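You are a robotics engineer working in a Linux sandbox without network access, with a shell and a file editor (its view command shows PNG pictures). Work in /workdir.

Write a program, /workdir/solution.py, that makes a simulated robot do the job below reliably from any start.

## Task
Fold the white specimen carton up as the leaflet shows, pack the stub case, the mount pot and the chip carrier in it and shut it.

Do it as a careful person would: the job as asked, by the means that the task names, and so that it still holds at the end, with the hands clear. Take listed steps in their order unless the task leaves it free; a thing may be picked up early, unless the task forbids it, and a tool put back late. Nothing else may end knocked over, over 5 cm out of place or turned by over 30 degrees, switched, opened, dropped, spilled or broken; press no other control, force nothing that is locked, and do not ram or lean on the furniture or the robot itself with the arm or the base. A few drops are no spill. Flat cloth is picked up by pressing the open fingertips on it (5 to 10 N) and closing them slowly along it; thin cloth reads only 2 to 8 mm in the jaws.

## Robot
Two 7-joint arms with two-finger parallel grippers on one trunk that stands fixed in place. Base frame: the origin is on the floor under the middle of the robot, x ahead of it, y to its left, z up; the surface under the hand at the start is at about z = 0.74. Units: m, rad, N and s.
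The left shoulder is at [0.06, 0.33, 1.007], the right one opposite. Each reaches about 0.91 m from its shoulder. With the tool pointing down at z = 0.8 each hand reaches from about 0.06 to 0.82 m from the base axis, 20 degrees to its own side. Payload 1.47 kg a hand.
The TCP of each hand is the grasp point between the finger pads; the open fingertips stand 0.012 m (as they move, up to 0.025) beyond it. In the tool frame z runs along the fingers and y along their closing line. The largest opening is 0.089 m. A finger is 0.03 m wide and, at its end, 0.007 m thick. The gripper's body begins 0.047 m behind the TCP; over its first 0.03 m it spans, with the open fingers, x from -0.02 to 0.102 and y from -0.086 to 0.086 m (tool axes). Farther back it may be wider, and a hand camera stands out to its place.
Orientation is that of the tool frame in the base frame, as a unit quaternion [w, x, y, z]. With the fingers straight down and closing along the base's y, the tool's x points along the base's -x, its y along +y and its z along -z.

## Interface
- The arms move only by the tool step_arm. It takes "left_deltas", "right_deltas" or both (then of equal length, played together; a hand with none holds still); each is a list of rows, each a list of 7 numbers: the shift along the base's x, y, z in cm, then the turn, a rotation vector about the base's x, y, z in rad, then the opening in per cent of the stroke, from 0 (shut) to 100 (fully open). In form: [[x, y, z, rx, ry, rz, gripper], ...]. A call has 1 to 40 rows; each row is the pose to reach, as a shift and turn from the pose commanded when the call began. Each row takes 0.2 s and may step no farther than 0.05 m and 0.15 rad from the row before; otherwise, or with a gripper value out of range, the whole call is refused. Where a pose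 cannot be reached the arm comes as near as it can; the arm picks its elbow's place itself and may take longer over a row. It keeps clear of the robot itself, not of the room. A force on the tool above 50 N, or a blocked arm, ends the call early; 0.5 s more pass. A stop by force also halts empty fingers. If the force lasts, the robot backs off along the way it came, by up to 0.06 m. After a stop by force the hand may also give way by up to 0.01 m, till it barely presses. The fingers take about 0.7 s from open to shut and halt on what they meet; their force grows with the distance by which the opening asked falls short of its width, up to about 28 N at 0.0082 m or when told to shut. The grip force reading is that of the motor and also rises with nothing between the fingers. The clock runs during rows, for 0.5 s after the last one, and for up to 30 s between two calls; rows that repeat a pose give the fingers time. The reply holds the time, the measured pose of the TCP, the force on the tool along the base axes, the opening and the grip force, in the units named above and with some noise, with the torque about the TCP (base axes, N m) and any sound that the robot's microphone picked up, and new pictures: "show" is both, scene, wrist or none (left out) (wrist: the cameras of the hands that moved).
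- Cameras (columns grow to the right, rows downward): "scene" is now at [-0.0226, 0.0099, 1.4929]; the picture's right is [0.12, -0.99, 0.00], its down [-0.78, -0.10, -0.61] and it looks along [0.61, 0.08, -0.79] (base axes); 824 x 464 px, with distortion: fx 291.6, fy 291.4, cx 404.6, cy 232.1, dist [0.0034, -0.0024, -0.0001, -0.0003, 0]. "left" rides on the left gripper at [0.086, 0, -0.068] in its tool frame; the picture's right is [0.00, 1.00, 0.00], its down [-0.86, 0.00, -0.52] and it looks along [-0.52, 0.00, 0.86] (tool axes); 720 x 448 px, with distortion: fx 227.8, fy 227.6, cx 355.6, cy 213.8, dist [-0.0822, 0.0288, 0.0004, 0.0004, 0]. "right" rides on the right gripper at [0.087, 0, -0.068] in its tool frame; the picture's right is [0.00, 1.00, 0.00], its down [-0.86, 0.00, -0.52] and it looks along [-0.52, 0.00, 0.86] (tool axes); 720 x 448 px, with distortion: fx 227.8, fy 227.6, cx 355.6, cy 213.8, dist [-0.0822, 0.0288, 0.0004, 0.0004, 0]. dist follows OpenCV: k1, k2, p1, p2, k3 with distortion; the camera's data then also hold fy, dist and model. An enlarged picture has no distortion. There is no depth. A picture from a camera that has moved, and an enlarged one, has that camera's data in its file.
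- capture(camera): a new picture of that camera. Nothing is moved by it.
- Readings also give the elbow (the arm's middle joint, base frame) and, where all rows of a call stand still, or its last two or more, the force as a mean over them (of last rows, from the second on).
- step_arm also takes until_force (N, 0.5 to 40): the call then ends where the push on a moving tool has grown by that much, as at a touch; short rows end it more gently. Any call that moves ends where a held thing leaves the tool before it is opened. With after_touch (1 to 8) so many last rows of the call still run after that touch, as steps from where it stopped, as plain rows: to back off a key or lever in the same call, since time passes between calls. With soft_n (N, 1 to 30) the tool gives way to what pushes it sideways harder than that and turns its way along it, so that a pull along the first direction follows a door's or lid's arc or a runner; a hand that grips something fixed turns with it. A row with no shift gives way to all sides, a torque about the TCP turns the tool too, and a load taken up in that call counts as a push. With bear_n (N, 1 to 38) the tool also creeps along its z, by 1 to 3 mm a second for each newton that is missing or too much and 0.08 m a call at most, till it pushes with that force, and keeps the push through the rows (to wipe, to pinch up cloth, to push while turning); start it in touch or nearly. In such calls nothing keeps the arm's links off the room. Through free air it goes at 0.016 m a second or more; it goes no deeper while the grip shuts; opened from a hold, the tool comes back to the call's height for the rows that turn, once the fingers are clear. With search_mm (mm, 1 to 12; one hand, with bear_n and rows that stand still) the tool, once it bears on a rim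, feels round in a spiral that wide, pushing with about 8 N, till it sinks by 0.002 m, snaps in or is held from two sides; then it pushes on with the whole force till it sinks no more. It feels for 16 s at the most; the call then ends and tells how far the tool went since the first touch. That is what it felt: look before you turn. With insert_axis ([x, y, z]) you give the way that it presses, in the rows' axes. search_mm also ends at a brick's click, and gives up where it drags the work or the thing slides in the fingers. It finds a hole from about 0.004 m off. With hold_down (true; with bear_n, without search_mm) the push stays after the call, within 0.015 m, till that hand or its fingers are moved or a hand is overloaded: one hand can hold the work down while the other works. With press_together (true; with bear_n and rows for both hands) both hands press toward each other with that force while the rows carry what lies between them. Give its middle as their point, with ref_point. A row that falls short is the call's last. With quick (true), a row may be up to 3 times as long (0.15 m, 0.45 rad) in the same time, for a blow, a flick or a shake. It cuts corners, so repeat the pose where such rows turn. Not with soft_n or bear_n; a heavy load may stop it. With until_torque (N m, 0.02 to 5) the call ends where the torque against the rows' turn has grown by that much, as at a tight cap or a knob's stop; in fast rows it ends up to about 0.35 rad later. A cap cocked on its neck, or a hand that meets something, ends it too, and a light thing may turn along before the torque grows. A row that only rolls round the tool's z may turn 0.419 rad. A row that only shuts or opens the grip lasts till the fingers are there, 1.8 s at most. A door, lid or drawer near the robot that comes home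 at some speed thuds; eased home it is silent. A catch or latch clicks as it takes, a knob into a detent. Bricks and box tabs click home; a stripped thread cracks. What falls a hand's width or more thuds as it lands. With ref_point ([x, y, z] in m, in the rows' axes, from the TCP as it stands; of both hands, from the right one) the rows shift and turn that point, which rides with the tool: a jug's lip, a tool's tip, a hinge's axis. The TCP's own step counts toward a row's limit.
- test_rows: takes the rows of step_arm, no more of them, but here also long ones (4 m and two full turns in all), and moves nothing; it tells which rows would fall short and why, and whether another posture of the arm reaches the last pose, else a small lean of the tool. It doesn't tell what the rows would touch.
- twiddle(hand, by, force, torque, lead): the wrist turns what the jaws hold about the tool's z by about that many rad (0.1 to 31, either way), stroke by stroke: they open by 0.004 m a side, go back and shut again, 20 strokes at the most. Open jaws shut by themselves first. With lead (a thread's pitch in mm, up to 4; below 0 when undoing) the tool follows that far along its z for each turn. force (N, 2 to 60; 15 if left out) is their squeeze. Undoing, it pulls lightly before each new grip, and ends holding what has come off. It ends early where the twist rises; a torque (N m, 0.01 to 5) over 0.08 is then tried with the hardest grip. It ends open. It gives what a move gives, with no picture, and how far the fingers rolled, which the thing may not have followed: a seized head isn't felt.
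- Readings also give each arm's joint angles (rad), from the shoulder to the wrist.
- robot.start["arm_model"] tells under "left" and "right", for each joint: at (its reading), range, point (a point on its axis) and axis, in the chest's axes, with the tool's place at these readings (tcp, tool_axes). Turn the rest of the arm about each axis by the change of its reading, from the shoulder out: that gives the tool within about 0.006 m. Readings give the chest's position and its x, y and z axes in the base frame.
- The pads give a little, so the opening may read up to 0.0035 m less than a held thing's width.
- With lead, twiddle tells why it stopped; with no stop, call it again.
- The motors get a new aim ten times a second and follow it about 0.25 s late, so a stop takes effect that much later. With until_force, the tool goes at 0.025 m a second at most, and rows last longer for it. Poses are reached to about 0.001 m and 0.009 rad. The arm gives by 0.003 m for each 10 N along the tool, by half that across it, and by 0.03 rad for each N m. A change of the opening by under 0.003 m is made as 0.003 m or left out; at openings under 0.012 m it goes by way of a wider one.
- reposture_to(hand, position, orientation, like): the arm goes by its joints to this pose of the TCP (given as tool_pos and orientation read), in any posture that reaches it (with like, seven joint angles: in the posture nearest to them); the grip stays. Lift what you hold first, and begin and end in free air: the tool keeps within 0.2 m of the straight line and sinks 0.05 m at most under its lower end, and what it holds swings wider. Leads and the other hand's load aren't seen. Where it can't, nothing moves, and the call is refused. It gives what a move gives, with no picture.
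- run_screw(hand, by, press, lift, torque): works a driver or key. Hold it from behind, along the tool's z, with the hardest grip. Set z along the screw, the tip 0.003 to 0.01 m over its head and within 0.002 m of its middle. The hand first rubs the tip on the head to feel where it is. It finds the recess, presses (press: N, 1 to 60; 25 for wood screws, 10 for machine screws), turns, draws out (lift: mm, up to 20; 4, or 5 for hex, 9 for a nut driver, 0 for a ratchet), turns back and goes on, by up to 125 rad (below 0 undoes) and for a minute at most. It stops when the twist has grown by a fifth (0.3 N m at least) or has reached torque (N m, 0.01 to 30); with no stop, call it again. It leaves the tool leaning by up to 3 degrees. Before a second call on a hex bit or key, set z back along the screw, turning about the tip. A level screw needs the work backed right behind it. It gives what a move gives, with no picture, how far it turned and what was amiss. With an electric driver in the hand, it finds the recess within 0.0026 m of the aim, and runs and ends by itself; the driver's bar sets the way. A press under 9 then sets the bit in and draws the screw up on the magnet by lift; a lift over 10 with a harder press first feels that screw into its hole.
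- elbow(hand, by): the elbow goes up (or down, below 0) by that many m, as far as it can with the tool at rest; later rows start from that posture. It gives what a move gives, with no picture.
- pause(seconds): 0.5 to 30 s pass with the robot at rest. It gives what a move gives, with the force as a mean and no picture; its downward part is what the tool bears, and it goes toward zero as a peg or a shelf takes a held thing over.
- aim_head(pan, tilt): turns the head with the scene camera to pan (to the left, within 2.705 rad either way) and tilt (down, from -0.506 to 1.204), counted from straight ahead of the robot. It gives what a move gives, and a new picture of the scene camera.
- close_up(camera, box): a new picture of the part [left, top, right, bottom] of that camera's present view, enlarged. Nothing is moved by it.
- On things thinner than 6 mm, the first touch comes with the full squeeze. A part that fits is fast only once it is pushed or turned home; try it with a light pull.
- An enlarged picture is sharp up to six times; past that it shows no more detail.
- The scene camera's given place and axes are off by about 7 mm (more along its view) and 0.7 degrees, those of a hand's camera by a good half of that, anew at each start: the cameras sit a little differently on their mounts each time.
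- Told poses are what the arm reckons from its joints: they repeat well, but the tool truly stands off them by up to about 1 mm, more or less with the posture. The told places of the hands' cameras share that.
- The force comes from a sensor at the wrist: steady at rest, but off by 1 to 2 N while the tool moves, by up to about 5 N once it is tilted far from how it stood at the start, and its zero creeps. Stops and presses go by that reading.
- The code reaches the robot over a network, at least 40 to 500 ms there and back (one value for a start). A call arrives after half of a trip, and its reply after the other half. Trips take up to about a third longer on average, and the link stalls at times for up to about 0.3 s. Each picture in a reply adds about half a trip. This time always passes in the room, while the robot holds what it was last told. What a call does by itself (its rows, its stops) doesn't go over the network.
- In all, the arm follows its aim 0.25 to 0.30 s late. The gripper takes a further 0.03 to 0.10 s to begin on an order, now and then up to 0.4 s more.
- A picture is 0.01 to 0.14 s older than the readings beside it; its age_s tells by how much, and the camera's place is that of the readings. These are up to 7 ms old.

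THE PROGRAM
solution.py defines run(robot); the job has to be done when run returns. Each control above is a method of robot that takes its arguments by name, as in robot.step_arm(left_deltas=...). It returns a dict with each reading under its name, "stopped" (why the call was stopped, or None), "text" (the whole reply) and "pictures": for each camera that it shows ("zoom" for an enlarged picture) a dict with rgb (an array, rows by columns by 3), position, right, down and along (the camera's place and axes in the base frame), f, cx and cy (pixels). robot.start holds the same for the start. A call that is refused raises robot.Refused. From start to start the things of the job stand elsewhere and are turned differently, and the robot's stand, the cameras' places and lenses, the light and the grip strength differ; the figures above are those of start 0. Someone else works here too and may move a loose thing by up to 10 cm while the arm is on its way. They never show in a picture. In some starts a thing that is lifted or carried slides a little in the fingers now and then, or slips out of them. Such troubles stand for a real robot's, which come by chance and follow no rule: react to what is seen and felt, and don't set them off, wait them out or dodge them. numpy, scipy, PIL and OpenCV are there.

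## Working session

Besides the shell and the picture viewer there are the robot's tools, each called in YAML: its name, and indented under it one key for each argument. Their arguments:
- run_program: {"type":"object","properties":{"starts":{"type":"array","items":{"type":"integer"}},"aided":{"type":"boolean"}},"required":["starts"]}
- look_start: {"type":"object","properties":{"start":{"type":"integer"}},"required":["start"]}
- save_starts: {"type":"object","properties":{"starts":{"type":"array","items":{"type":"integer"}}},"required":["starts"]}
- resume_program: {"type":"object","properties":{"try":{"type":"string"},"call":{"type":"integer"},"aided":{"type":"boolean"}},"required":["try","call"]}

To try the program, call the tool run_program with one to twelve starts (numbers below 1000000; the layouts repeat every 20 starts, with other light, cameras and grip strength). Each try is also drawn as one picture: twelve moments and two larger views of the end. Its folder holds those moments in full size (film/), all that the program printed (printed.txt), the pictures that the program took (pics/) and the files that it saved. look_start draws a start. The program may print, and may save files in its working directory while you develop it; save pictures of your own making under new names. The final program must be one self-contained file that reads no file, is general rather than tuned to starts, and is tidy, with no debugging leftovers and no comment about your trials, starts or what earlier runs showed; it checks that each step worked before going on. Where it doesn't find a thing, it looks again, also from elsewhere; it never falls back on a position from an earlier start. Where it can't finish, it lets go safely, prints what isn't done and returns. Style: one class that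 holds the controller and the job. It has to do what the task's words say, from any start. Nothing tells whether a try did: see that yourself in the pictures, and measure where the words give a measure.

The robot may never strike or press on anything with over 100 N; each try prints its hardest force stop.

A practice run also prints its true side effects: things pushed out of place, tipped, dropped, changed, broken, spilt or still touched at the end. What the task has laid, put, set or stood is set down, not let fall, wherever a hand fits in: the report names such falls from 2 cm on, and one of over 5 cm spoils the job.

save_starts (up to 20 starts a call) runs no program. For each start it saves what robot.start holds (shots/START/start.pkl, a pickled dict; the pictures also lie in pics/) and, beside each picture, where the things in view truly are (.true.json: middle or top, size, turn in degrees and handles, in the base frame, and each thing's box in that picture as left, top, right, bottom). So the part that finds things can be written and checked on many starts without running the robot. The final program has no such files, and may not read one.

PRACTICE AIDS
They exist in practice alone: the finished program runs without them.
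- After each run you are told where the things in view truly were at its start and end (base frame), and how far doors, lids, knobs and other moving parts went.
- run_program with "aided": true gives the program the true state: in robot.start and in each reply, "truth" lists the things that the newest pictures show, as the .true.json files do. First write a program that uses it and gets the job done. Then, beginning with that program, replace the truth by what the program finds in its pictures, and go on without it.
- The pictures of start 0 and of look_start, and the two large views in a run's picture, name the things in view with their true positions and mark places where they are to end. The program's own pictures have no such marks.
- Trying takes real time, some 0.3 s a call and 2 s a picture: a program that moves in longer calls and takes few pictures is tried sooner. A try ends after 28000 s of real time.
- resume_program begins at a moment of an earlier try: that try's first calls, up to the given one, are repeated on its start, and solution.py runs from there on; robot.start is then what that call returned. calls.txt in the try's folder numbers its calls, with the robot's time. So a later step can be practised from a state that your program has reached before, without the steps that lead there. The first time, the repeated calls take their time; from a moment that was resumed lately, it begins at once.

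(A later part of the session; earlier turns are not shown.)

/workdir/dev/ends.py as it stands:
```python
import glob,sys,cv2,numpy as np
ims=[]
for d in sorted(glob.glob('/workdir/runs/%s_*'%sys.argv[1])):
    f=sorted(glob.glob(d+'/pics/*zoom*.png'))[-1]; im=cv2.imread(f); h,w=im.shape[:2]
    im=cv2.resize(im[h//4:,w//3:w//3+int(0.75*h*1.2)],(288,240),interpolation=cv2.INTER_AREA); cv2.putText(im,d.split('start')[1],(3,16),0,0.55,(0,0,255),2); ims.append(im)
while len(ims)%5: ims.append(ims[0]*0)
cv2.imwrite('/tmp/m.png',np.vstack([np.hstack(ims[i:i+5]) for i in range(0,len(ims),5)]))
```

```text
truly, at the end (base frame, m): white specimen carton middle [0.451, -0.108, 0.741], turned 0.0 degrees; stub case middle [0.416, -0.107, 0.753], turned 90.0 degrees; white specimen carton inside top [0.451, -0.106, 0.743], turned 0.0 degrees; mount pot middle [0.485, -0.08, 0.753], turned -150.0 degrees; chip carrier middle [0.485, -0.136, 0.752], turned -180.0 degrees; white specimen carton wall top middle [0.451, -0.186, 0.789], turned to 94.1 degrees (shut 90.0, open 0.0); new target middle [0.54, -0.37, 0.759], turned -90.0 degrees; white specimen carton front wall middle [0.451, -0.19, 0.766], turned to 89.4 degrees (shut 90.0, open 0.0); white specimen carton inner wall middle [0.451, -0.183, 0.765], turned to 85.0 degrees (shut 90.0, open 0.0); white specimen carton lid flap middle [0.451, -0.178, 0.77], turned to 87.2 degrees (shut 90.0, open 0.0); white specimen carton right front ear middle [0.504, -0.186, 0.766], turned to 89.6 degrees (shut 90.0, open 0.0); white specimen carton left side middle [0.369, -0.108, 0.766], turned to 89.7 degrees (shut 90.0, open 0.0); white specimen carton left lid wing middle [0.374, -0.104, 0.771], turned to 89.1 degrees (shut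 90.0, open 0.0); white specimen carton lid middle [0.451, -0.101, 0.789], turned to 92.4 degrees (shut 90.0, open 0.0); white specimen carton right lid wing middle [0.528, -0.104, 0.771], turned to 91.0 degrees (shut 90.0, open 0.0); white specimen carton right side middle [0.533, -0.108, 0.766], turned to 89.7 degrees (shut 90.0, open 0.0)
truly, parts that move: white specimen carton left front ear turns from 90 (shut) to 0 (open) degrees: -0 at the start, -1.4 to 156.2 on the way, 89.6 at the end; white specimen carton front wall turns from 90 (shut) to 0 (open) degrees: -0 at the start, -0.7 to 92.8 on the way, 89.4 at the end; white specimen carton wall top turns from 90 (shut) to 0 (open) degrees: 0 at the start, -0.1 to 98 on the way, 94.1 at the end; white specimen carton left side turns from 90 (shut) to 0 (open) degrees: -0 at the start, -0 to 135 on the way, 89.7 at the end; white specimen carton inner wall turns from 90 (shut) to 0 (open) degrees: 0 at the start, 0 to 107.5 on the way, 85 at the end; white specimen carton right front ear turns from 90 (shut) to 0 (open) degrees: -0 at the start, -3.8 to 155.9 on the way, 89.6 at the end; white specimen carton right side turns from 90 (shut) to 0 (open) degrees: -0 at the start, -0 to 136.6 on the way, 89.7 at the end; white specimen carton lid flap turns from 90 (shut) to 0 (open) degrees: -0 at the start, -0 to 136.5 on the way, 87.2 at the end
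The carton is packed and shut.

start 636006: the program ran to its end; ended at 823 s after 403 calls; force stops 0; side effects: none; picture: runs/086_start636006/film.png
truly, at the start (base frame, m): white specimen carton middle [0.506, -0.143, 0.741], turned 16.0 degrees; stub case middle [0.695, 0.133, 0.75], turned -135.0 degrees; white specimen carton inside top [0.505, -0.141, 0.743], turned 16.0 degrees; mount pot middle [0.691, -0.038, 0.75], turned -23.0 degrees; chip carrier middle [0.721, -0.132, 0.749], turned -128.0 degrees; white specimen carton right lid wing middle [0.541, 0.085, 0.741], turned to 0.0 degrees (shut 90.0, open 0.0); white specimen carton lid flap middle [0.424, 0.148, 0.741], turned to 0.0 degrees (shut 90.0, open 0.0); white specimen carton lid middle [0.45, 0.056, 0.741], turned to 0.0 degrees (shut 90.0, open 0.0); white specimen carton left front ear middle [0.433, -0.275, 0.741], turned to -0.0 degrees (shut 90.0, open 0.0); white specimen carton right back ear middle [0.579, -0.013, 0.741], turned to 0.0 degrees (shut 90.0, open 0.0); white specimen carton left lid wing middle [0.357, 0.033, 0.741], turned to 0.0 degrees (shut 90.0, open 0.0); white specimen carton left side middle [0.404, -0.172, 0.741], turned to -0.0 degrees (shut 90.0, open 0.0); white specimen carton back wall middle [0.477, -0.041, 0.741], turned to 0.0 degrees (shut 90.0, open 0.0); white specimen carton front wall middle [0.535, -0.245, 0.741], turned to -0.0 degrees (shut 90.0, open 0.0); white specimen carton wall top middle [0.542, -0.271, 0.741], turned to 0.0 degrees (shut 90.0, open 0.0); white specimen carton inner wall middle [0.549, -0.297, 0.741], turned to 0.0 degrees (shut 90.0, open 0.0)
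truly, at the end (base frame, m): white specimen carton middle [0.501, -0.104, 0.741], turned 1.0 degrees; stub case middle [0.468, -0.106, 0.753], turned -88.0 degrees; white specimen carton inside top [0.5, -0.103, 0.743], turned 1.0 degrees; mount pot middle [0.533, -0.072, 0.753], turned -22.0 degrees; chip carrier middle [0.535, -0.128, 0.752], turned -178.0 degrees; white specimen carton left front ear middle [0.45, -0.184, 0.766], turned to 89.6 degrees (shut 90.0, open 0.0); white specimen carton wall top middle [0.502, -0.183, 0.789], turned to 91.6 degrees (shut 90.0, open 0.0); white specimen carton front wall middle [0.502, -0.186, 0.766], turned to 89.4 degrees (shut 90.0, open 0.0); white specimen carton inner wall middle [0.502, -0.179, 0.766], turned to 87.6 degrees (shut 90.0, open 0.0); white specimen carton lid flap middle [0.502, -0.175, 0.769], turned to 86.6 degrees (shut 90.0, open 0.0); white specimen carton left side middle [0.419, -0.106, 0.766], turned to 89.4 degrees (shut 90.0, open 0.0); white specimen carton left lid wing middle [0.424, -0.102, 0.77], turned to 92.4 degrees (shut 90.0, open 0.0); white specimen carton right front ear middle [0.555, -0.181, 0.766], turned to 89.6 degrees (shut 90.0, open 0.0); white specimen carton lid middle [0.5, -0.097, 0.789], turned to 93.0 degrees (shut 90.0, open 0.0); new target middle [0.64, -0.47, 0.759], turned -90.0 degrees; white specimen carton left back ear middle [0.444, -0.027, 0.766], turned to 89.4 degrees (shut 90.0, open 0.0)
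truly, parts that move: white specimen carton right lid wing turns from 90 (shut) to 0 (open) degrees: 0 at the start, 0 to 169 on the way, 90.5 at the end; white specimen carton lid flap turns from 90 (shut) to 0 (open) degrees: 0 at the start, 0 to 136.3 on the way, 86.6 at the end; white specimen carton lid turns from 90 (shut) to 0 (open) degrees: 0 at the start, -0.2 to 93 on the way, 93 at the end; white specimen carton left front ear turns from 90 (shut) to 0 (open) degrees: -0 at the start, -3.5 to 156.3 on the way, 89.6 at the end; white specimen carton right back ear turns from 90 (shut) to 0 (open) degrees: 0 at the start, -3.5 to 172 on the way, 89.6 at the end; white specimen carton left lid wing turns from 90 (shut) to 0 (open) degrees: 0 at the start, 0 to 172 on the way, 92.4 at the end; white specimen carton left side turns from 90 (shut) to 0 (open) degrees: -0 at the start, -0 to 136.4 on the way, 89.4 at the end; white specimen carton back wall turns from 90 (shut) to 0 (open) degrees: 0 at the start, -1.6 to 90.8 on the way, 87.4 at the end
The carton is packed and shut.

start 647007: the program ran to its end; ended at 720 s after 417 calls; force stops 0; side effects: none; picture: runs/086_start647007/film.png
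truly, at the start (base frame, m): white specimen carton middle [0.402, 0.092, 0.741], turned 27.0 degrees; stub case middle [0.588, 0.152, 0.75], turned 101.0 degrees; white specimen carton inside top [0.401, 0.093, 0.743], turned 27.0 degrees; mount pot middle [0.655, 0.048, 0.75], turned -128.0 degrees; chip carrier middle [0.574, -0.116, 0.749], turned 92.0 degrees; white specimen carton right back ear middle [0.449, 0.233, 0.741], turned to 0.0 degrees (shut 90.0, open 0.0); white specimen carton right lid wing middle [0.393, 0.322, 0.741], turned to 0.0 degrees (shut 90.0, open 0.0); white specimen carton left front ear middle [0.356, -0.052, 0.741], turned to -0.0 degrees (shut 90.0, open 0.0); white specimen carton inner wall middle [0.474, -0.051, 0.741], turned to 0.0 degrees (shut 90.0, open 0.0); white specimen carton wall top middle [0.462, -0.027, 0.741], turned to 0.0 degrees (shut 90.0, open 0.0); white specimen carton front wall middle [0.45, -0.003, 0.741], turned to -0.0 degrees (shut 90.0, open 0.0); white specimen carton right side middle [0.497, 0.139, 0.741], turned to -0.0 degrees (shut 90.0, open 0.0); white specimen carton left side middle [0.308, 0.044, 0.741], turned to -0.0 degrees (shut 90.0, open 0.0); white specimen carton lid middle [0.309, 0.276, 0.741], turned to 0.0 degrees (shut 90.0, open 0.0); white specimen carton back wall middle [0.355, 0.186, 0.741], turned to 0.0 degrees (shut 90.0, open 0.0); white specimen carton right front ear middle [0.545, 0.043, 0.741], turned to -0.0 degrees (shut 90.0, open 0.0)
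truly, at the end (base frame, m): white specimen carton middle [0.399, -0.078, 0.741], turned 3.0 degrees; stub case middle [0.364, -0.08, 0.753], turned 93.0 degrees; white specimen carton inside top [0.399, -0.076, 0.743], turned 3.0 degrees; mount pot middle [0.431, -0.047, 0.753], turned -44.0 degrees; chip carrier middle [0.434, -0.101, 0.752], turned 93.0 degrees; white specimen carton wall top middle [0.403, -0.156, 0.789], turned to 92.7 degrees (shut 90.0, open 0.0); new target middle [0.54, -0.37, 0.759], turned -90.0 degrees; white specimen carton front wall middle [0.404, -0.16, 0.766], turned to 89.4 degrees (shut 90.0, open 0.0); white specimen carton inner wall middle [0.403, -0.152, 0.766], turned to 86.5 degrees (shut 90.0, open 0.0); white specimen carton lid flap middle [0.403, -0.148, 0.769], turned to 86.9 degrees (shut 90.0, open 0.0); white specimen carton right front ear middle [0.456, -0.153, 0.766], turned to 89.6 degrees (shut 90.0, open 0.0); white specimen carton left side middle [0.317, -0.083, 0.766], turned to 89.5 degrees (shut 90.0, open 0.0); white specimen carton left lid wing middle [0.322, -0.078, 0.771], turned to 89.5 degrees (shut 90.0, open 0.0); white specimen carton lid middle [0.398, -0.071, 0.789], turned to 92.7 degrees (shut 90.0, open 0.0); white specimen carton right lid wing middle [0.475, -0.069, 0.771], turned to 91.6 degrees (shut 90.0, open 0.0); white specimen carton right side middle [0.48, -0.073, 0.766], turned to 89.5 degrees (shut 90.0, open 0.0)
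truly, parts that move: white specimen carton right back ear turns from 90 (shut) to 0 (open) degrees: 0 at the start, -3.1 to 172 on the way, 90.7 at the end; white specimen carton right lid wing turns from 90 (shut) to 0 (open) degrees: 0 at the start, 0 to 172 on the way, 91.6 at the end; white specimen carton left front ear turns from 90 (shut) to 0 (open) degrees: -0 at the start, -1.8 to 156.3 on the way, 89.6 at the end; white specimen carton inner wall turns from 90 (shut) to 0 (open) degrees: 0 at the start, 0 to 109.1 on the way, 86.5 at the end; white specimen carton wall top turns from 90 (shut) to 0 (open) degrees: 0 at the start, -0.1 to 98.2 on the way, 92.7 at the end; white specimen carton front wall turns from 90 (shut) to 0 (open) degrees: -0 at the start, -1.1 to 90.5 on the way, 89.4 at the end; white specimen carton right side turns from 90 (shut) to 0 (open) degrees: -0 at the start, -0 to 136.2 on the way, 89.5 at the end; white specimen carton left side turns from 90 (shut) to 0 (open) degrees: -0 at the start, -0 to 135.4 on the way, 89.5 at the end
The carton is packed and shut.

start 658008: the program ran to its end; ended at 696 s after 417 calls; force stops 0; side effects: none; picture: runs/086_start658008/film.png
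truly, at the start (base frame, m): white specimen carton middle [0.347, -0.154, 0.741], turned -17.0 degrees; stub case middle [0.548, 0.106, 0.75], turned -149.0 degrees; white specimen carton inside top [0.347, -0.153, 0.743], turned -17.0 degrees; mount pot middle [0.547, 0.003, 0.75], turned 154.0 degrees; chip carrier middle [0.539, -0.159, 0.749], turned 90.0 degrees; white specimen carton lid flap middle [0.437, 0.134, 0.741], turned to -0.0 degrees (shut 90.0, open 0.0); white specimen carton right front ear middle [0.415, -0.288, 0.741], turned to -0.0 degrees (shut 90.0, open 0.0); white specimen carton right side middle [0.447, -0.186, 0.741], turned to -0.0 degrees (shut 90.0, open 0.0); white specimen carton lid middle [0.409, 0.043, 0.741], turned to 0.0 degrees (shut 90.0, open 0.0); white specimen carton front wall middle [0.315, -0.255, 0.741], turned to -0.0 degrees (shut 90.0, open 0.0); white specimen carton wall top middle [0.307, -0.281, 0.741], turned to 0.0 degrees (shut 90.0, open 0.0); white specimen carton left lid wing middle [0.318, 0.074, 0.741], turned to 0.0 degrees (shut 90.0, open 0.0); white specimen carton right lid wing middle [0.501, 0.017, 0.741], turned to 0.0 degrees (shut 90.0, open 0.0); white specimen carton inner wall middle [0.299, -0.307, 0.741], turned to 0.0 degrees (shut 90.0, open 0.0); white specimen carton right back ear middle [0.479, -0.086, 0.741], turned to 0.0 degrees (shut 90.0, open 0.0); new target middle [0.49, -0.47, 0.759], turned -90.0 degrees
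truly, at the end (base frame, m): white specimen carton middle [0.368, -0.073, 0.741], turned 0.0 degrees; stub case middle [0.334, -0.072, 0.753], turned -90.0 degrees; white specimen carton inside top [0.368, -0.071, 0.743], turned 0.0 degrees; mount pot middle [0.401, -0.044, 0.753], turned -117.0 degrees; chip carrier middle [0.4, -0.099, 0.752], turned -1.0 degrees; new target middle [0.49, -0.47, 0.759], turned -90.0 degrees; white specimen carton wall top middle [0.368, -0.152, 0.789], turned to 93.2 degrees (shut 90.0, open 0.0); white specimen carton front wall middle [0.368, -0.155, 0.766], turned to 89.4 degrees (shut 90.0, open 0.0); white specimen carton left front ear middle [0.315, -0.151, 0.766], turned to 89.6 degrees (shut 90.0, open 0.0); white specimen carton inner wall middle [0.368, -0.148, 0.765], turned to 85.9 degrees (shut 90.0, open 0.0); white specimen carton lid flap middle [0.368, -0.143, 0.769], turned to 86.7 degrees (shut 90.0, open 0.0); white specimen carton right front ear middle [0.42, -0.152, 0.766], turned to 89.6 degrees (shut 90.0, open 0.0); white specimen carton lid middle [0.368, -0.066, 0.789], turned to 93.0 degrees (shut 90.0, open 0.0); white specimen carton left side middle [0.287, -0.073, 0.766], turned to 89.6 degrees (shut 90.0, open 0.0); white specimen carton left lid wing middle [0.291, -0.068, 0.771], turned to 87.8 degrees (shut 90.0, open 0.0); white specimen carton right lid wing middle [0.445, -0.07, 0.771], turned to 90.9 degrees (shut 90.0, open 0.0)
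truly, parts that move: white specimen carton lid flap turns from 90 (shut) to 0 (open) degrees: -0 at the start, -0 to 136.3 on the way, 86.7 at the end; white specimen carton right front ear turns from 90 (shut) to 0 (open) degrees: -0 at the start, -4.5 to 156.8 on the way, 89.6 at the end; white specimen carton right side turns from 90 (shut) to 0 (open) degrees: -0 at the start, -0 to 137 on the way, 89.6 at the end; white specimen carton lid turns from 90 (shut) to 0 (open) degrees: 0 at the start, -0.3 to 93 on the way, 93 at the end; white specimen carton front wall turns from 90 (shut) to 0 (open) degrees: -0 at the start, -0.8 to 93.9 on the way, 89.4 at the end; white specimen carton wall top turns from 90 (shut) to 0 (open) degrees: 0 at the start, -0.1 to 98.1 on the way, 93.2 at the end; white specimen carton left lid wing turns from 90 (shut) to 0 (open) degrees: 0 at the start, 0 to 165.8 on the way, 87.8 at the end; white specimen carton right lid wing turns from 90 (shut) to 0 (open) degrees: 0 at the start, 0 to 172 on the way, 90.9 at the end
The carton is packed and shut.

start 669011: the program ran to its end; ended at 706 s after 417 calls; force stops 0; side effects: none; picture: runs/086_start669011/film.png
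truly, at the start (base frame, m): white specimen carton middle [0.368, 0.107, 0.741], turned 13.0 degrees; stub case middle [0.587, 0.155, 0.75], turned 26.0 degrees; white specimen carton inside top [0.367, 0.109, 0.743], turned 13.0 degrees; mount pot middle [0.601, 0.013, 0.75], turned 68.0 degrees; chip carrier middle [0.54, -0.122, 0.749], turned -73.0 degrees; white specimen carton right back ear middle [0.447, 0.233, 0.741], turned to 0.0 degrees (shut 90.0, open 0.0); white specimen carton back wall middle [0.344, 0.211, 0.741], turned to 0.0 degrees (shut 90.0, open 0.0); white specimen carton right lid wing middle [0.415, 0.333, 0.741], turned to 0.0 degrees (shut 90.0, open 0.0); white specimen carton lid middle [0.322, 0.309, 0.741], turned to 0.0 degrees (shut 90.0, open 0.0); white specimen carton right side middle [0.471, 0.131, 0.741], turned to -0.0 degrees (shut 90.0, open 0.0); white specimen carton inner wall middle [0.403, -0.049, 0.741], turned to 0.0 degrees (shut 90.0, open 0.0); white specimen carton left back ear middle [0.242, 0.187, 0.741], turned to 0.0 degrees (shut 90.0, open 0.0); white specimen carton left lid wing middle [0.228, 0.291, 0.741], turned to 0.0 degrees (shut 90.0, open 0.0); white specimen carton wall top middle [0.397, -0.022, 0.741], turned to 0.0 degrees (shut 90.0, open 0.0); white specimen carton lid flap middle [0.301, 0.402, 0.741], turned to -0.0 degrees (shut 90.0, open 0.0); new target middle [0.49, -0.37, 0.759], turned -90.0 degrees
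truly, at the end (base frame, m): white specimen carton middle [0.36, -0.074, 0.741], turned 0.0 degrees; stub case middle [0.326, -0.075, 0.753], turned 90.0 degrees; white specimen carton inside top [0.36, -0.073, 0.743], turned 0.0 degrees; mount pot middle [0.395, -0.046, 0.753], turned 164.0 degrees; chip carrier middle [0.394, -0.099, 0.752], turned -90.0 degrees; new target middle [0.49, -0.37, 0.759], turned -90.0 degrees; white specimen carton wall top middle [0.36, -0.153, 0.789], turned to 93.8 degrees (shut 90.0, open 0.0); white specimen carton front wall middle [0.36, -0.156, 0.766], turned to 89.4 degrees (shut 90.0, open 0.0); white specimen carton inner wall middle [0.36, -0.149, 0.765], turned to 85.3 degrees (shut 90.0, open 0.0); white specimen carton lid flap middle [0.36, -0.145, 0.771], turned to 87.3 degrees (shut 90.0, open 0.0); white specimen carton right front ear middle [0.413, -0.153, 0.766], turned to 89.6 degrees (shut 90.0, open 0.0); white specimen carton lid middle [0.36, -0.067, 0.79], turned to 92.2 degrees (shut 90.0, open 0.0); white specimen carton left lid wing middle [0.283, -0.07, 0.771], turned to 89.7 degrees (shut 90.0, open 0.0); white specimen carton left side middle [0.279, -0.074, 0.766], turned to 89.7 degrees (shut 90.0, open 0.0); white specimen carton right lid wing middle [0.437, -0.071, 0.771], turned to 91.1 degrees (shut 90.0, open 0.0); white specimen carton right side middle [0.442, -0.075, 0.766], turned to 89.7 degrees (shut 90.0, open 0.0)
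truly, parts that move: white specimen carton right back ear turns from 90 (shut) to 0 (open) degrees: 0 at the start, -4.7 to 172 on the way, 90.5 at the end; white specimen carton back wall turns from 90 (shut) to 0 (open) degrees: 0 at the start, -1.3 to 90.8 on the way, 87.4 at the end; white specimen carton right lid wing turns from 90 (shut) to 0 (open) degrees: 0 at the start, 0 to 171.6 on the way, 91.1 at the end; white specimen carton lid turns from 90 (shut) to 0 (open) degrees: 0 at the start, -0.3 to 92.2 on the way, 92.2 at the end; white specimen carton right side turns from 90 (shut) to 0 (open) degrees: -0 at the start, -0 to 137.1 on the way, 89.7 at the end; white specimen carton inner wall turns from 90 (shut) to 0 (open) degrees: 0 at the start, -0.6 to 107.4 on the way, 85.3 at the end; white specimen carton left back ear turns from 90 (shut) to 0 (open) degrees: 0 at the start, -3.5 to 172 on the way, 90.4 at the end; white specimen carton left lid wing turns from 90 (shut) to 0 (open) degrees: 0 at the start, 0 to 169.9 on the way, 89.7 at the end
The carton is packed and shut.

start 680013: the program ran to its end; ended at 709 s after 416 calls; force stops 0; side effects: none; picture: runs/086_start680013/film.png
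truly, at the start (base frame, m): white specimen carton middle [0.603, -0.215, 0.741], turned 25.0 degrees; stub case middle [0.748, -0.017, 0.75], turned -81.0 degrees; white specimen carton inside top [0.602, -0.213, 0.743], turned 25.0 degrees; mount pot middle [0.61, 0.181, 0.75], turned 155.0 degrees; chip carrier middle [0.67, 0.084, 0.749], turned 23.0 degrees; white specimen carton left side middle [0.507, -0.259, 0.741], turned to -0.0 degrees (shut 90.0, open 0.0); white specimen carton lid flap middle [0.476, 0.059, 0.741], turned to -0.0 degrees (shut 90.0, open 0.0); white specimen carton left back ear middle [0.463, -0.164, 0.741], turned to 0.0 degrees (shut 90.0, open 0.0); white specimen carton left front ear middle [0.553, -0.357, 0.741], turned to -0.0 degrees (shut 90.0, open 0.0); white specimen carton back wall middle [0.559, -0.119, 0.741], turned to 0.0 degrees (shut 90.0, open 0.0); white specimen carton front wall middle [0.648, -0.311, 0.741], turned to -0.0 degrees (shut 90.0, open 0.0); white specimen carton lid middle [0.516, -0.028, 0.741], turned to 0.0 degrees (shut 90.0, open 0.0); white specimen carton wall top middle [0.659, -0.335, 0.741], turned to 0.0 degrees (shut 90.0, open 0.0); white specimen carton right lid wing middle [0.601, 0.015, 0.741], turned to 0.0 degrees (shut 90.0, open 0.0); white specimen carton left lid wing middle [0.428, -0.065, 0.741], turned to 0.0 degrees (shut 90.0, open 0.0); white specimen carton inner wall middle [0.671, -0.36, 0.741], turned to 0.0 degrees (shut 90.0, open 0.0)
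truly, at the end (base frame, m): white specimen carton middle [0.5, -0.115, 0.741], turned 2.0 degrees; stub case middle [0.465, -0.113, 0.753], turned -88.0 degrees; white specimen carton inside top [0.499, -0.113, 0.743], turned 2.0 degrees; mount pot middle [0.533, -0.086, 0.753], turned 157.0 degrees; chip carrier middle [0.536, -0.142, 0.752], turned 2.0 degrees; white specimen carton wall top middle [0.503, -0.194, 0.789], turned to 93.7 degrees (shut 90.0, open 0.0); white specimen carton front wall middle [0.503, -0.197, 0.766], turned to 89.4 degrees (shut 90.0, open 0.0); white specimen carton inner wall middle [0.503, -0.19, 0.765], turned to 85.5 degrees (shut 90.0, open 0.0); white specimen carton lid flap middle [0.502, -0.185, 0.768], turned to 86.3 degrees (shut 90.0, open 0.0); white specimen carton left side middle [0.418, -0.119, 0.766], turned to 89.6 degrees (shut 90.0, open 0.0); white specimen carton left lid wing middle [0.423, -0.114, 0.77], turned to 90.2 degrees (shut 90.0, open 0.0); white specimen carton right front ear middle [0.555, -0.191, 0.766], turned to 89.6 degrees (shut 90.0, open 0.0); white specimen carton lid middle [0.499, -0.108, 0.788], turned to 93.3 degrees (shut 90.0, open 0.0); new target middle [0.64, -0.47, 0.759], turned -90.0 degrees; white specimen carton left back ear middle [0.442, -0.039, 0.766], turned to 89.4 degrees (shut 90.0, open 0.0); white specimen carton right lid wing middle [0.577, -0.108, 0.77], turned to 89.3 degrees (shut 90.0, open 0.0)
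truly, parts that move: white specimen carton left side turns from 90 (shut) to 0 (open) degrees: -0 at the start, -0 to 135.9 on the way, 89.6 at the end; white specimen carton lid flap turns from 90 (shut) to 0 (open) degrees: -0 at the start, -0 to 137.4 on the way, 86.3 at the end; white specimen carton left back ear turns from 90 (shut) to 0 (open) degrees: 0 at the start, -2.6 to 172 on the way, 89.4 at the end; white specimen carton left front ear turns from 90 (shut) to 0 (open) degrees: -0 at the start, -2.6 to 157.2 on the way, 89.6 at the end; white specimen carton back wall turns from 90 (shut) to 0 (open) degrees: 0 at the start, -1.6 to 90.8 on the way, 87.4 at the end; white specimen carton front wall turns from 90 (shut) to 0 (open) degrees: -0 at the start, -1.8 to 92.7 on the way, 89.4 at the end; white specimen carton lid turns from 90 (shut) to 0 (open) degrees: 0 at the start, -0.3 to 93.3 on the way, 93.3 at the end; white specimen carton wall top turns from 90 (shut) to 0 (open) degrees: 0 at the start, -0.1 to 98.1 on the way, 93.7 at the end
The carton is packed and shut.

start 691015: the program ran to its end; ended at 761 s after 402 calls; force stops 0; side effects: none; picture: runs/086_start691015/film.png
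truly, at the start (base frame, m): white specimen carton middle [0.375, 0.007, 0.741], turned 15.0 degrees; stub case middle [0.536, 0.253, 0.75], turned 140.0 degrees; white specimen carton inside top [0.374, 0.008, 0.743], turned 15.0 degrees; mount pot middle [0.597, 0.146, 0.75], turned 46.0 degrees; chip carrier middle [0.599, -0.081, 0.749], turned -163.0 degrees; white specimen carton right lid wing middle [0.412, 0.234, 0.741], turned to 0.0 degrees (shut 90.0, open 0.0); white specimen carton right back ear middle [0.449, 0.136, 0.741], turned to 0.0 degrees (shut 90.0, open 0.0); white specimen carton lid middle [0.321, 0.206, 0.741], turned to 0.0 degrees (shut 90.0, open 0.0); white specimen carton wall top middle [0.41, -0.122, 0.741], turned to 0.0 degrees (shut 90.0, open 0.0); white specimen carton front wall middle [0.403, -0.095, 0.741], turned to -0.0 degrees (shut 90.0, open 0.0); white specimen carton inner wall middle [0.417, -0.148, 0.741], turned to 0.0 degrees (shut 90.0, open 0.0); white specimen carton back wall middle [0.347, 0.109, 0.741], turned to 0.0 degrees (shut 90.0, open 0.0); white specimen carton right front ear middle [0.505, -0.069, 0.741], turned to -0.0 degrees (shut 90.0, open 0.0); white specimen carton lid flap middle [0.296, 0.299, 0.741], turned to 0.0 degrees (shut 90.0, open 0.0); white specimen carton right side middle [0.477, 0.034, 0.741], turned to -0.0 degrees (shut 90.0, open 0.0); white specimen carton left front ear middle [0.301, -0.124, 0.741], turned to -0.0 degrees (shut 90.0, open 0.0)
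truly, at the end (base frame, m): white specimen carton middle [0.412, -0.09, 0.741], turned 2.0 degrees; stub case middle [0.378, -0.091, 0.753], turned 93.0 degrees; white specimen carton inside top [0.412, -0.088, 0.743], turned 2.0 degrees; mount pot middle [0.444, -0.062, 0.753], turned 38.0 degrees; chip carrier middle [0.447, -0.113, 0.752], turned -177.0 degrees; white specimen carton wall top middle [0.415, -0.168, 0.789], turned to 94.3 degrees (shut 90.0, open 0.0); white specimen carton front wall middle [0.415, -0.171, 0.766], turned to 89.4 degrees (shut 90.0, open 0.0); new target middle [0.54, -0.32, 0.759], turned -90.0 degrees; white specimen carton lid flap middle [0.415, -0.16, 0.771], turned to 87.3 degrees (shut 90.0, open 0.0); white specimen carton inner wall middle [0.415, -0.164, 0.765], turned to 84.8 degrees (shut 90.0, open 0.0); white specimen carton right front ear middle [0.467, -0.166, 0.766], turned to 89.6 degrees (shut 90.0, open 0.0); white specimen carton left side middle [0.33, -0.093, 0.766], turned to 89.7 degrees (shut 90.0, open 0.0); white specimen carton left lid wing middle [0.335, -0.089, 0.772], turned to 89.9 degrees (shut 90.0, open 0.0); white specimen carton lid middle [0.411, -0.083, 0.79], turned to 92.3 degrees (shut 90.0, open 0.0); white specimen carton right lid wing middle [0.488, -0.083, 0.772], turned to 90.0 degrees (shut 90.0, open 0.0); white specimen carton right side middle [0.493, -0.086, 0.766], turned to 89.7 degrees (shut 90.0, open 0.0)
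truly, parts that move: white specimen carton right lid wing turns from 90 (shut) to 0 (open) degrees: 0 at the start, 0 to 168.6 on the way, 90 at the end; white specimen carton right back ear turns from 90 (shut) to 0 (open) degrees: 0 at the start, -5.3 to 172 on the way, 89.4 at the end; white specimen carton lid turns from 90 (shut) to 0 (open) degrees: 0 at the start, -0.3 to 92.3 on the way, 92.3 at the end; white specimen carton wall top turns from 90 (shut) to 0 (open) degrees: 0 at the start, -0.2 to 97.9 on the way, 94.3 at the end; white specimen carton front wall turns from 90 (shut) to 0 (open) degrees: -0 at the start, -2.7 to 94.1 on the way, 89.4 at the end; white specimen carton inner wall turns from 90 (shut) to 0 (open) degrees: 0 at the start, 0 to 109.7 on the way, 84.8 at the end; white specimen carton back wall turns from 90 (shut) to 0 (open) degrees: 0 at the start, -1.8 to 90.8 on the way, 87.3 at the end; white specimen carton right front ear turns from 90 (shut) to 0 (open) degrees: -0 at the start, -5.3 to 156.3 on the way, 89.6 at the end
The carton is packed and shut.

start 702016: the program ran to its end; ended at 746 s after 418 calls; force stops 0; side effects: none; picture: runs/086_start702016/film.png
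truly, at the start (base frame, m): white specimen carton middle [0.379, -0.017, 0.741], turned -3.0 degrees; stub case middle [0.562, 0.034, 0.75], turned 101.0 degrees; white specimen carton inside top [0.379, -0.015, 0.743], turned -3.0 degrees; mount pot middle [0.564, 0.224, 0.75], turned 45.0 degrees; chip carrier middle [0.548, -0.122, 0.749], turned -89.0 degrees; white specimen carton right front ear middle [0.479, -0.129, 0.741], turned to -0.0 degrees (shut 90.0, open 0.0); white specimen carton wall top middle [0.372, -0.15, 0.741], turned to 0.0 degrees (shut 90.0, open 0.0); white specimen carton inner wall middle [0.371, -0.176, 0.741], turned to 0.0 degrees (shut 90.0, open 0.0); white specimen carton front wall middle [0.373, -0.122, 0.741], turned to -0.0 degrees (shut 90.0, open 0.0); white specimen carton right side middle [0.484, -0.022, 0.741], turned to -0.0 degrees (shut 90.0, open 0.0); white specimen carton lid flap middle [0.394, 0.285, 0.741], turned to -0.0 degrees (shut 90.0, open 0.0); white specimen carton right lid wing middle [0.484, 0.188, 0.741], turned to 0.0 degrees (shut 90.0, open 0.0); white specimen carton lid middle [0.389, 0.189, 0.741], turned to 0.0 degrees (shut 90.0, open 0.0); white specimen carton left front ear middle [0.268, -0.119, 0.741], turned to -0.0 degrees (shut 90.0, open 0.0); white specimen carton left lid wing middle [0.294, 0.197, 0.741], turned to 0.0 degrees (shut 90.0, open 0.0); white specimen carton back wall middle [0.384, 0.089, 0.741], turned to 0.0 degrees (shut 90.0, open 0.0)
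truly, at the end (base frame, m): white specimen carton middle [0.376, -0.072, 0.741], turned -1.0 degrees; stub case middle [0.342, -0.072, 0.753], turned 89.0 degrees; white specimen carton inside top [0.376, -0.071, 0.743], turned -1.0 degrees; mount pot middle [0.411, -0.045, 0.753], turned 134.0 degrees; chip carrier middle [0.409, -0.096, 0.752], turned 179.0 degrees; new target middle [0.49, -0.42, 0.759], turned -90.0 degrees; white specimen carton wall top middle [0.375, -0.151, 0.789], turned to 93.3 degrees (shut 90.0, open 0.0); white specimen carton front wall middle [0.375, -0.154, 0.766], turned to 89.4 degrees (shut 90.0, open 0.0); white specimen carton inner wall middle [0.375, -0.147, 0.765], turned to 85.8 degrees (shut 90.0, open 0.0); white specimen carton lid flap middle [0.375, -0.143, 0.768], turned to 86.5 degrees (shut 90.0, open 0.0); white specimen carton right front ear middle [0.427, -0.152, 0.766], turned to 89.6 degrees (shut 90.0, open 0.0); white specimen carton lid middle [0.376, -0.065, 0.789], turned to 93.2 degrees (shut 90.0, open 0.0); white specimen carton left side middle [0.295, -0.071, 0.766], turned to 89.6 degrees (shut 90.0, open 0.0); white specimen carton left lid wing middle [0.299, -0.067, 0.77], turned to 90.1 degrees (shut 90.0, open 0.0); white specimen carton right lid wing middle [0.453, -0.07, 0.77], turned to 92.0 degrees (shut 90.0, open 0.0); white specimen carton right side middle [0.458, -0.074, 0.766], turned to 89.6 degrees (shut 90.0, open 0.0)
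truly, parts that move: white specimen carton right front ear turns from 90 (shut) to 0 (open) degrees: -0 at the start, -3.2 to 156.7 on the way, 89.6 at the end; white specimen carton wall top turns from 90 (shut) to 0 (open) degrees: 0 at the start, -0.1 to 97.7 on the way, 93.3 at the end; white specimen carton inner wall turns from 90 (shut) to 0 (open) degrees: 0 at the start, -0.6 to 109.7 on the way, 85.8 at the end; white specimen carton front wall turns from 90 (shut) to 0 (open) degrees: -0 at the start, -0.7 to 93.1 on the way, 89.4 at the end; white specimen carton right side turns from 90 (shut) to 0 (open) degrees: -0 at the start, -0 to 136.2 on the way, 89.6 at the end; white specimen carton lid flap turns from 90 (shut) to 0 (open) degrees: -0 at the start, -0 to 137 on the way, 86.5 at the end; white specimen carton right lid wing turns from 90 (shut) to 0 (open) degrees: 0 at the start, 0 to 172 on the way, 92 at the end; white specimen carton lid turns from 90 (shut) to 0 (open) degrees: 0 at the start, -0.2 to 93.2 on the way, 93.2 at the end
The carton is packed and shut.

start 713018: the program ran to its end; ended at 686 s after 403 calls; force stops 0; side effects: none; picture: runs/086_start713018/film.png
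truly, at the start (base frame, m): white specimen carton middle [0.382, -0.023, 0.741], turned 9.0 degrees; stub case middle [0.615, 0.123, 0.75], turned 120.0 degrees; white specimen carton inside top [0.381, -0.022, 0.743], turned 9.0 degrees; mount pot middle [0.516, -0.23, 0.75], turned 88.0 degrees; chip carrier middle [0.614, -0.146, 0.749], turned -75.0 degrees; new target middle [0.54, -0.47, 0.759], turned -90.0 degrees; white specimen carton inner wall middle [0.407, -0.181, 0.741], turned to 0.0 degrees (shut 90.0, open 0.0); white specimen carton right back ear middle [0.469, 0.097, 0.741], turned to 0.0 degrees (shut 90.0, open 0.0); white specimen carton right lid wing middle [0.443, 0.198, 0.741], turned to 0.0 degrees (shut 90.0, open 0.0); white specimen carton wall top middle [0.403, -0.155, 0.741], turned to 0.0 degrees (shut 90.0, open 0.0); white specimen carton right front ear middle [0.503, -0.113, 0.741], turned to -0.0 degrees (shut 90.0, open 0.0); white specimen carton back wall middle [0.365, 0.081, 0.741], turned to 0.0 degrees (shut 90.0, open 0.0); white specimen carton lid middle [0.349, 0.18, 0.741], turned to 0.0 degrees (shut 90.0, open 0.0); white specimen carton front wall middle [0.399, -0.128, 0.741], turned to -0.0 degrees (shut 90.0, open 0.0); white specimen carton right side middle [0.486, -0.007, 0.741], turned to -0.0 degrees (shut 90.0, open 0.0); white specimen carton lid flap middle [0.334, 0.275, 0.741], turned to -0.0 degrees (shut 90.0, open 0.0)
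truly, at the end (base frame, m): white specimen carton middle [0.401, -0.064, 0.741], turned 3.0 degrees; stub case middle [0.366, -0.066, 0.753], turned 93.0 degrees; white specimen carton inside top [0.4, -0.062, 0.743], turned 3.0 degrees; mount pot middle [0.432, -0.031, 0.753], turned 82.0 degrees; chip carrier middle [0.435, -0.089, 0.752], turned -177.0 degrees; white specimen carton wall top middle [0.405, -0.142, 0.789], turned to 93.3 degrees (shut 90.0, open 0.0); white specimen carton left front ear middle [0.353, -0.145, 0.766], turned to 89.6 degrees (shut 90.0, open 0.0); new target middle [0.54, -0.47, 0.759], turned -90.0 degrees; white specimen carton front wall middle [0.405, -0.145, 0.766], turned to 89.4 degrees (shut 90.0, open 0.0); white specimen carton inner wall middle [0.405, -0.138, 0.765], turned to 85.8 degrees (shut 90.0, open 0.0); white specimen carton lid flap middle [0.405, -0.134, 0.769], turned to 86.7 degrees (shut 90.0, open 0.0); white specimen carton right front ear middle [0.457, -0.139, 0.766], turned to 89.6 degrees (shut 90.0, open 0.0); white specimen carton left side middle [0.319, -0.068, 0.766], turned to 89.6 degrees (shut 90.0, open 0.0); white specimen carton left lid wing middle [0.323, -0.064, 0.77], turned to 89.6 degrees (shut 90.0, open 0.0); white specimen carton lid middle [0.4, -0.056, 0.789], turned to 93.0 degrees (shut 90.0, open 0.0); white specimen carton right lid wing middle [0.477, -0.055, 0.771], turned to 90.7 degrees (shut 90.0, open 0.0)
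truly, parts that move: white specimen carton inner wall turns from 90 (shut) to 0 (open) degrees: 0 at the start, -0.5 to 109.4 on the way, 85.8 at the end; white specimen carton right back ear turns from 90 (shut) to 0 (open) degrees: 0 at the start, -4.4 to 172 on the way, 89.4 at the end; white specimen carton right lid wing turns from 90 (shut) to 0 (open) degrees: 0 at the start, 0 to 171.6 on the way, 90.7 at the end; white specimen carton wall top turns from 90 (shut) to 0 (open) degrees: 0 at the start, -0.1 to 98.2 on the way, 93.3 at the end; white specimen carton right front ear turns from 90 (shut) to 0 (open) degrees: -0 at the start, -4.4 to 155.7 on the way, 89.6 at the end; white specimen carton back wall turns from 90 (shut) to 0 (open) degrees: 0 at the start, -1.7 to 90.9 on the way, 87.4 at the end; white specimen carton lid turns from 90 (shut) to 0 (open) degrees: 0 at the start, -0.3 to 93 on the way, 93 at the end; white specimen carton front wall turns from 90 (shut) to 0 (open) degrees: -0 at the start, -1.2 to 91.9 on the way, 89.4 at the end
The carton is packed and shut.

start 724019: the program ran to its end; ended at 687 s after 417 calls; force stops 0; side effects: none; picture: runs/086_start724019/film.png
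truly, at the start (base frame, m): white specimen carton middle [0.368, 0.039, 0.741], turned 3.0 degrees; stub case middle [0.532, 0.245, 0.75], turned -94.0 degrees; white specimen carton inside top [0.368, 0.04, 0.743], turned 3.0 degrees; mount pot middle [0.558, 0.163, 0.75], turned 173.0 degrees; chip carrier middle [0.574, 0.09, 0.749], turned -87.0 degrees; white specimen carton right front ear middle [0.48, -0.063, 0.741], turned to -0.0 degrees (shut 90.0, open 0.0); white specimen carton front wall middle [0.374, -0.067, 0.741], turned to -0.0 degrees (shut 90.0, open 0.0); white specimen carton right side middle [0.474, 0.045, 0.741], turned to -0.0 degrees (shut 90.0, open 0.0); white specimen carton wall top middle [0.376, -0.094, 0.741], turned to 0.0 degrees (shut 90.0, open 0.0); white specimen carton inner wall middle [0.378, -0.121, 0.741], turned to 0.0 degrees (shut 90.0, open 0.0); white specimen carton left front ear middle [0.269, -0.075, 0.741], turned to -0.0 degrees (shut 90.0, open 0.0); white specimen carton right back ear middle [0.468, 0.15, 0.741], turned to 0.0 degrees (shut 90.0, open 0.0); white specimen carton left side middle [0.263, 0.033, 0.741], turned to -0.0 degrees (shut 90.0, open 0.0); white specimen carton back wall middle [0.362, 0.144, 0.741], turned to 0.0 degrees (shut 90.0, open 0.0); white specimen carton lid flap middle [0.351, 0.34, 0.741], turned to -0.0 degrees (shut 90.0, open 0.0); carton leaflet middle [0.739, 0.11, 0.873], turned -90.0 degrees
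truly, at the end (base frame, m): white specimen carton middle [0.396, -0.1, 0.741], turned 4.0 degrees; stub case middle [0.361, -0.102, 0.753], turned -87.0 degrees; white specimen carton inside top [0.396, -0.098, 0.743], turned 4.0 degrees; mount pot middle [0.428, -0.07, 0.753], turned -104.0 degrees; chip carrier middle [0.432, -0.124, 0.752], turned 4.0 degrees; new target middle [0.49, -0.32, 0.759], turned -90.0 degrees; white specimen carton wall top middle [0.401, -0.178, 0.789], turned to 92.7 degrees (shut 90.0, open 0.0); white specimen carton front wall middle [0.401, -0.182, 0.766], turned to 89.4 degrees (shut 90.0, open 0.0); white specimen carton inner wall middle [0.401, -0.174, 0.766], turned to 86.4 degrees (shut 90.0, open 0.0); white specimen carton lid flap middle [0.401, -0.17, 0.768], turned to 86.4 degrees (shut 90.0, open 0.0); white specimen carton right front ear middle [0.454, -0.175, 0.766], turned to 89.6 degrees (shut 90.0, open 0.0); white specimen carton left side middle [0.315, -0.105, 0.766], turned to 89.5 degrees (shut 90.0, open 0.0); white specimen carton left lid wing middle [0.319, -0.1, 0.77], turned to 88.9 degrees (shut 90.0, open 0.0); white specimen carton lid middle [0.396, -0.093, 0.789], turned to 93.3 degrees (shut 90.0, open 0.0); white specimen carton right lid wing middle [0.472, -0.091, 0.77], turned to 91.3 degrees (shut 90.0, open 0.0); white specimen carton right side middle [0.478, -0.095, 0.766], turned to 89.5 degrees (shut 90.0, open 0.0)
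truly, parts that move: white specimen carton right front ear turns from 90 (shut) to 0 (open) degrees: -0 at the start, -3.6 to 156.6 on the way, 89.6 at the end; white specimen carton front wall turns from 90 (shut) to 0 (open) degrees: -0 at the start, -1.2 to 93.6 on the way, 89.4 at the end; white specimen carton right side turns from 90 (shut) to 0 (open) degrees: -0 at the start, -0 to 136.5 on the way, 89.5 at the end; white specimen carton wall top turns from 90 (shut) to 0 (open) degrees: 0 at the start, -0.1 to 98.1 on the way, 92.7 at the end; white specimen carton inner wall turns from 90 (shut) to 0 (open) degrees: 0 at the start, 0 to 109.5 on the way, 86.4 at the end; white specimen carton left front ear turns from 90 (shut) to 0 (open) degrees: -0 at the start, -1.4 to 156.2 on the way, 89.6 at the end; white specimen carton right back ear turns from 90 (shut) to 0 (open) degrees: 0 at the start, -3.5 to 172 on the way, 89.4 at the end; white specimen carton left side turns from 90 (shut) to 0 (open) degrees: -0 at the start, -0 to 135.2 on the way, 89.5 at the end
The carton is packed and shut.
```

```bash
cd /workdir; python3 dev/ends.py 086; cmp solution.py dev/final_086.py && echo same; grep -n -i -E "open\(|pickle|truth|debug|\.note|imwrite|start [0-9]|trial" solution.py; grep -c "^class " solution.py; grep -n "print(" solution.py; awk 'length>120' solution.py | wc -l
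```

```text
same
1
1274:                print(f'{title}: {trouble}')
1289:        print('Not done: ' + '; '.join(step[0] for step in steps) if steps else 'The carton is packed and shut.')
0
```

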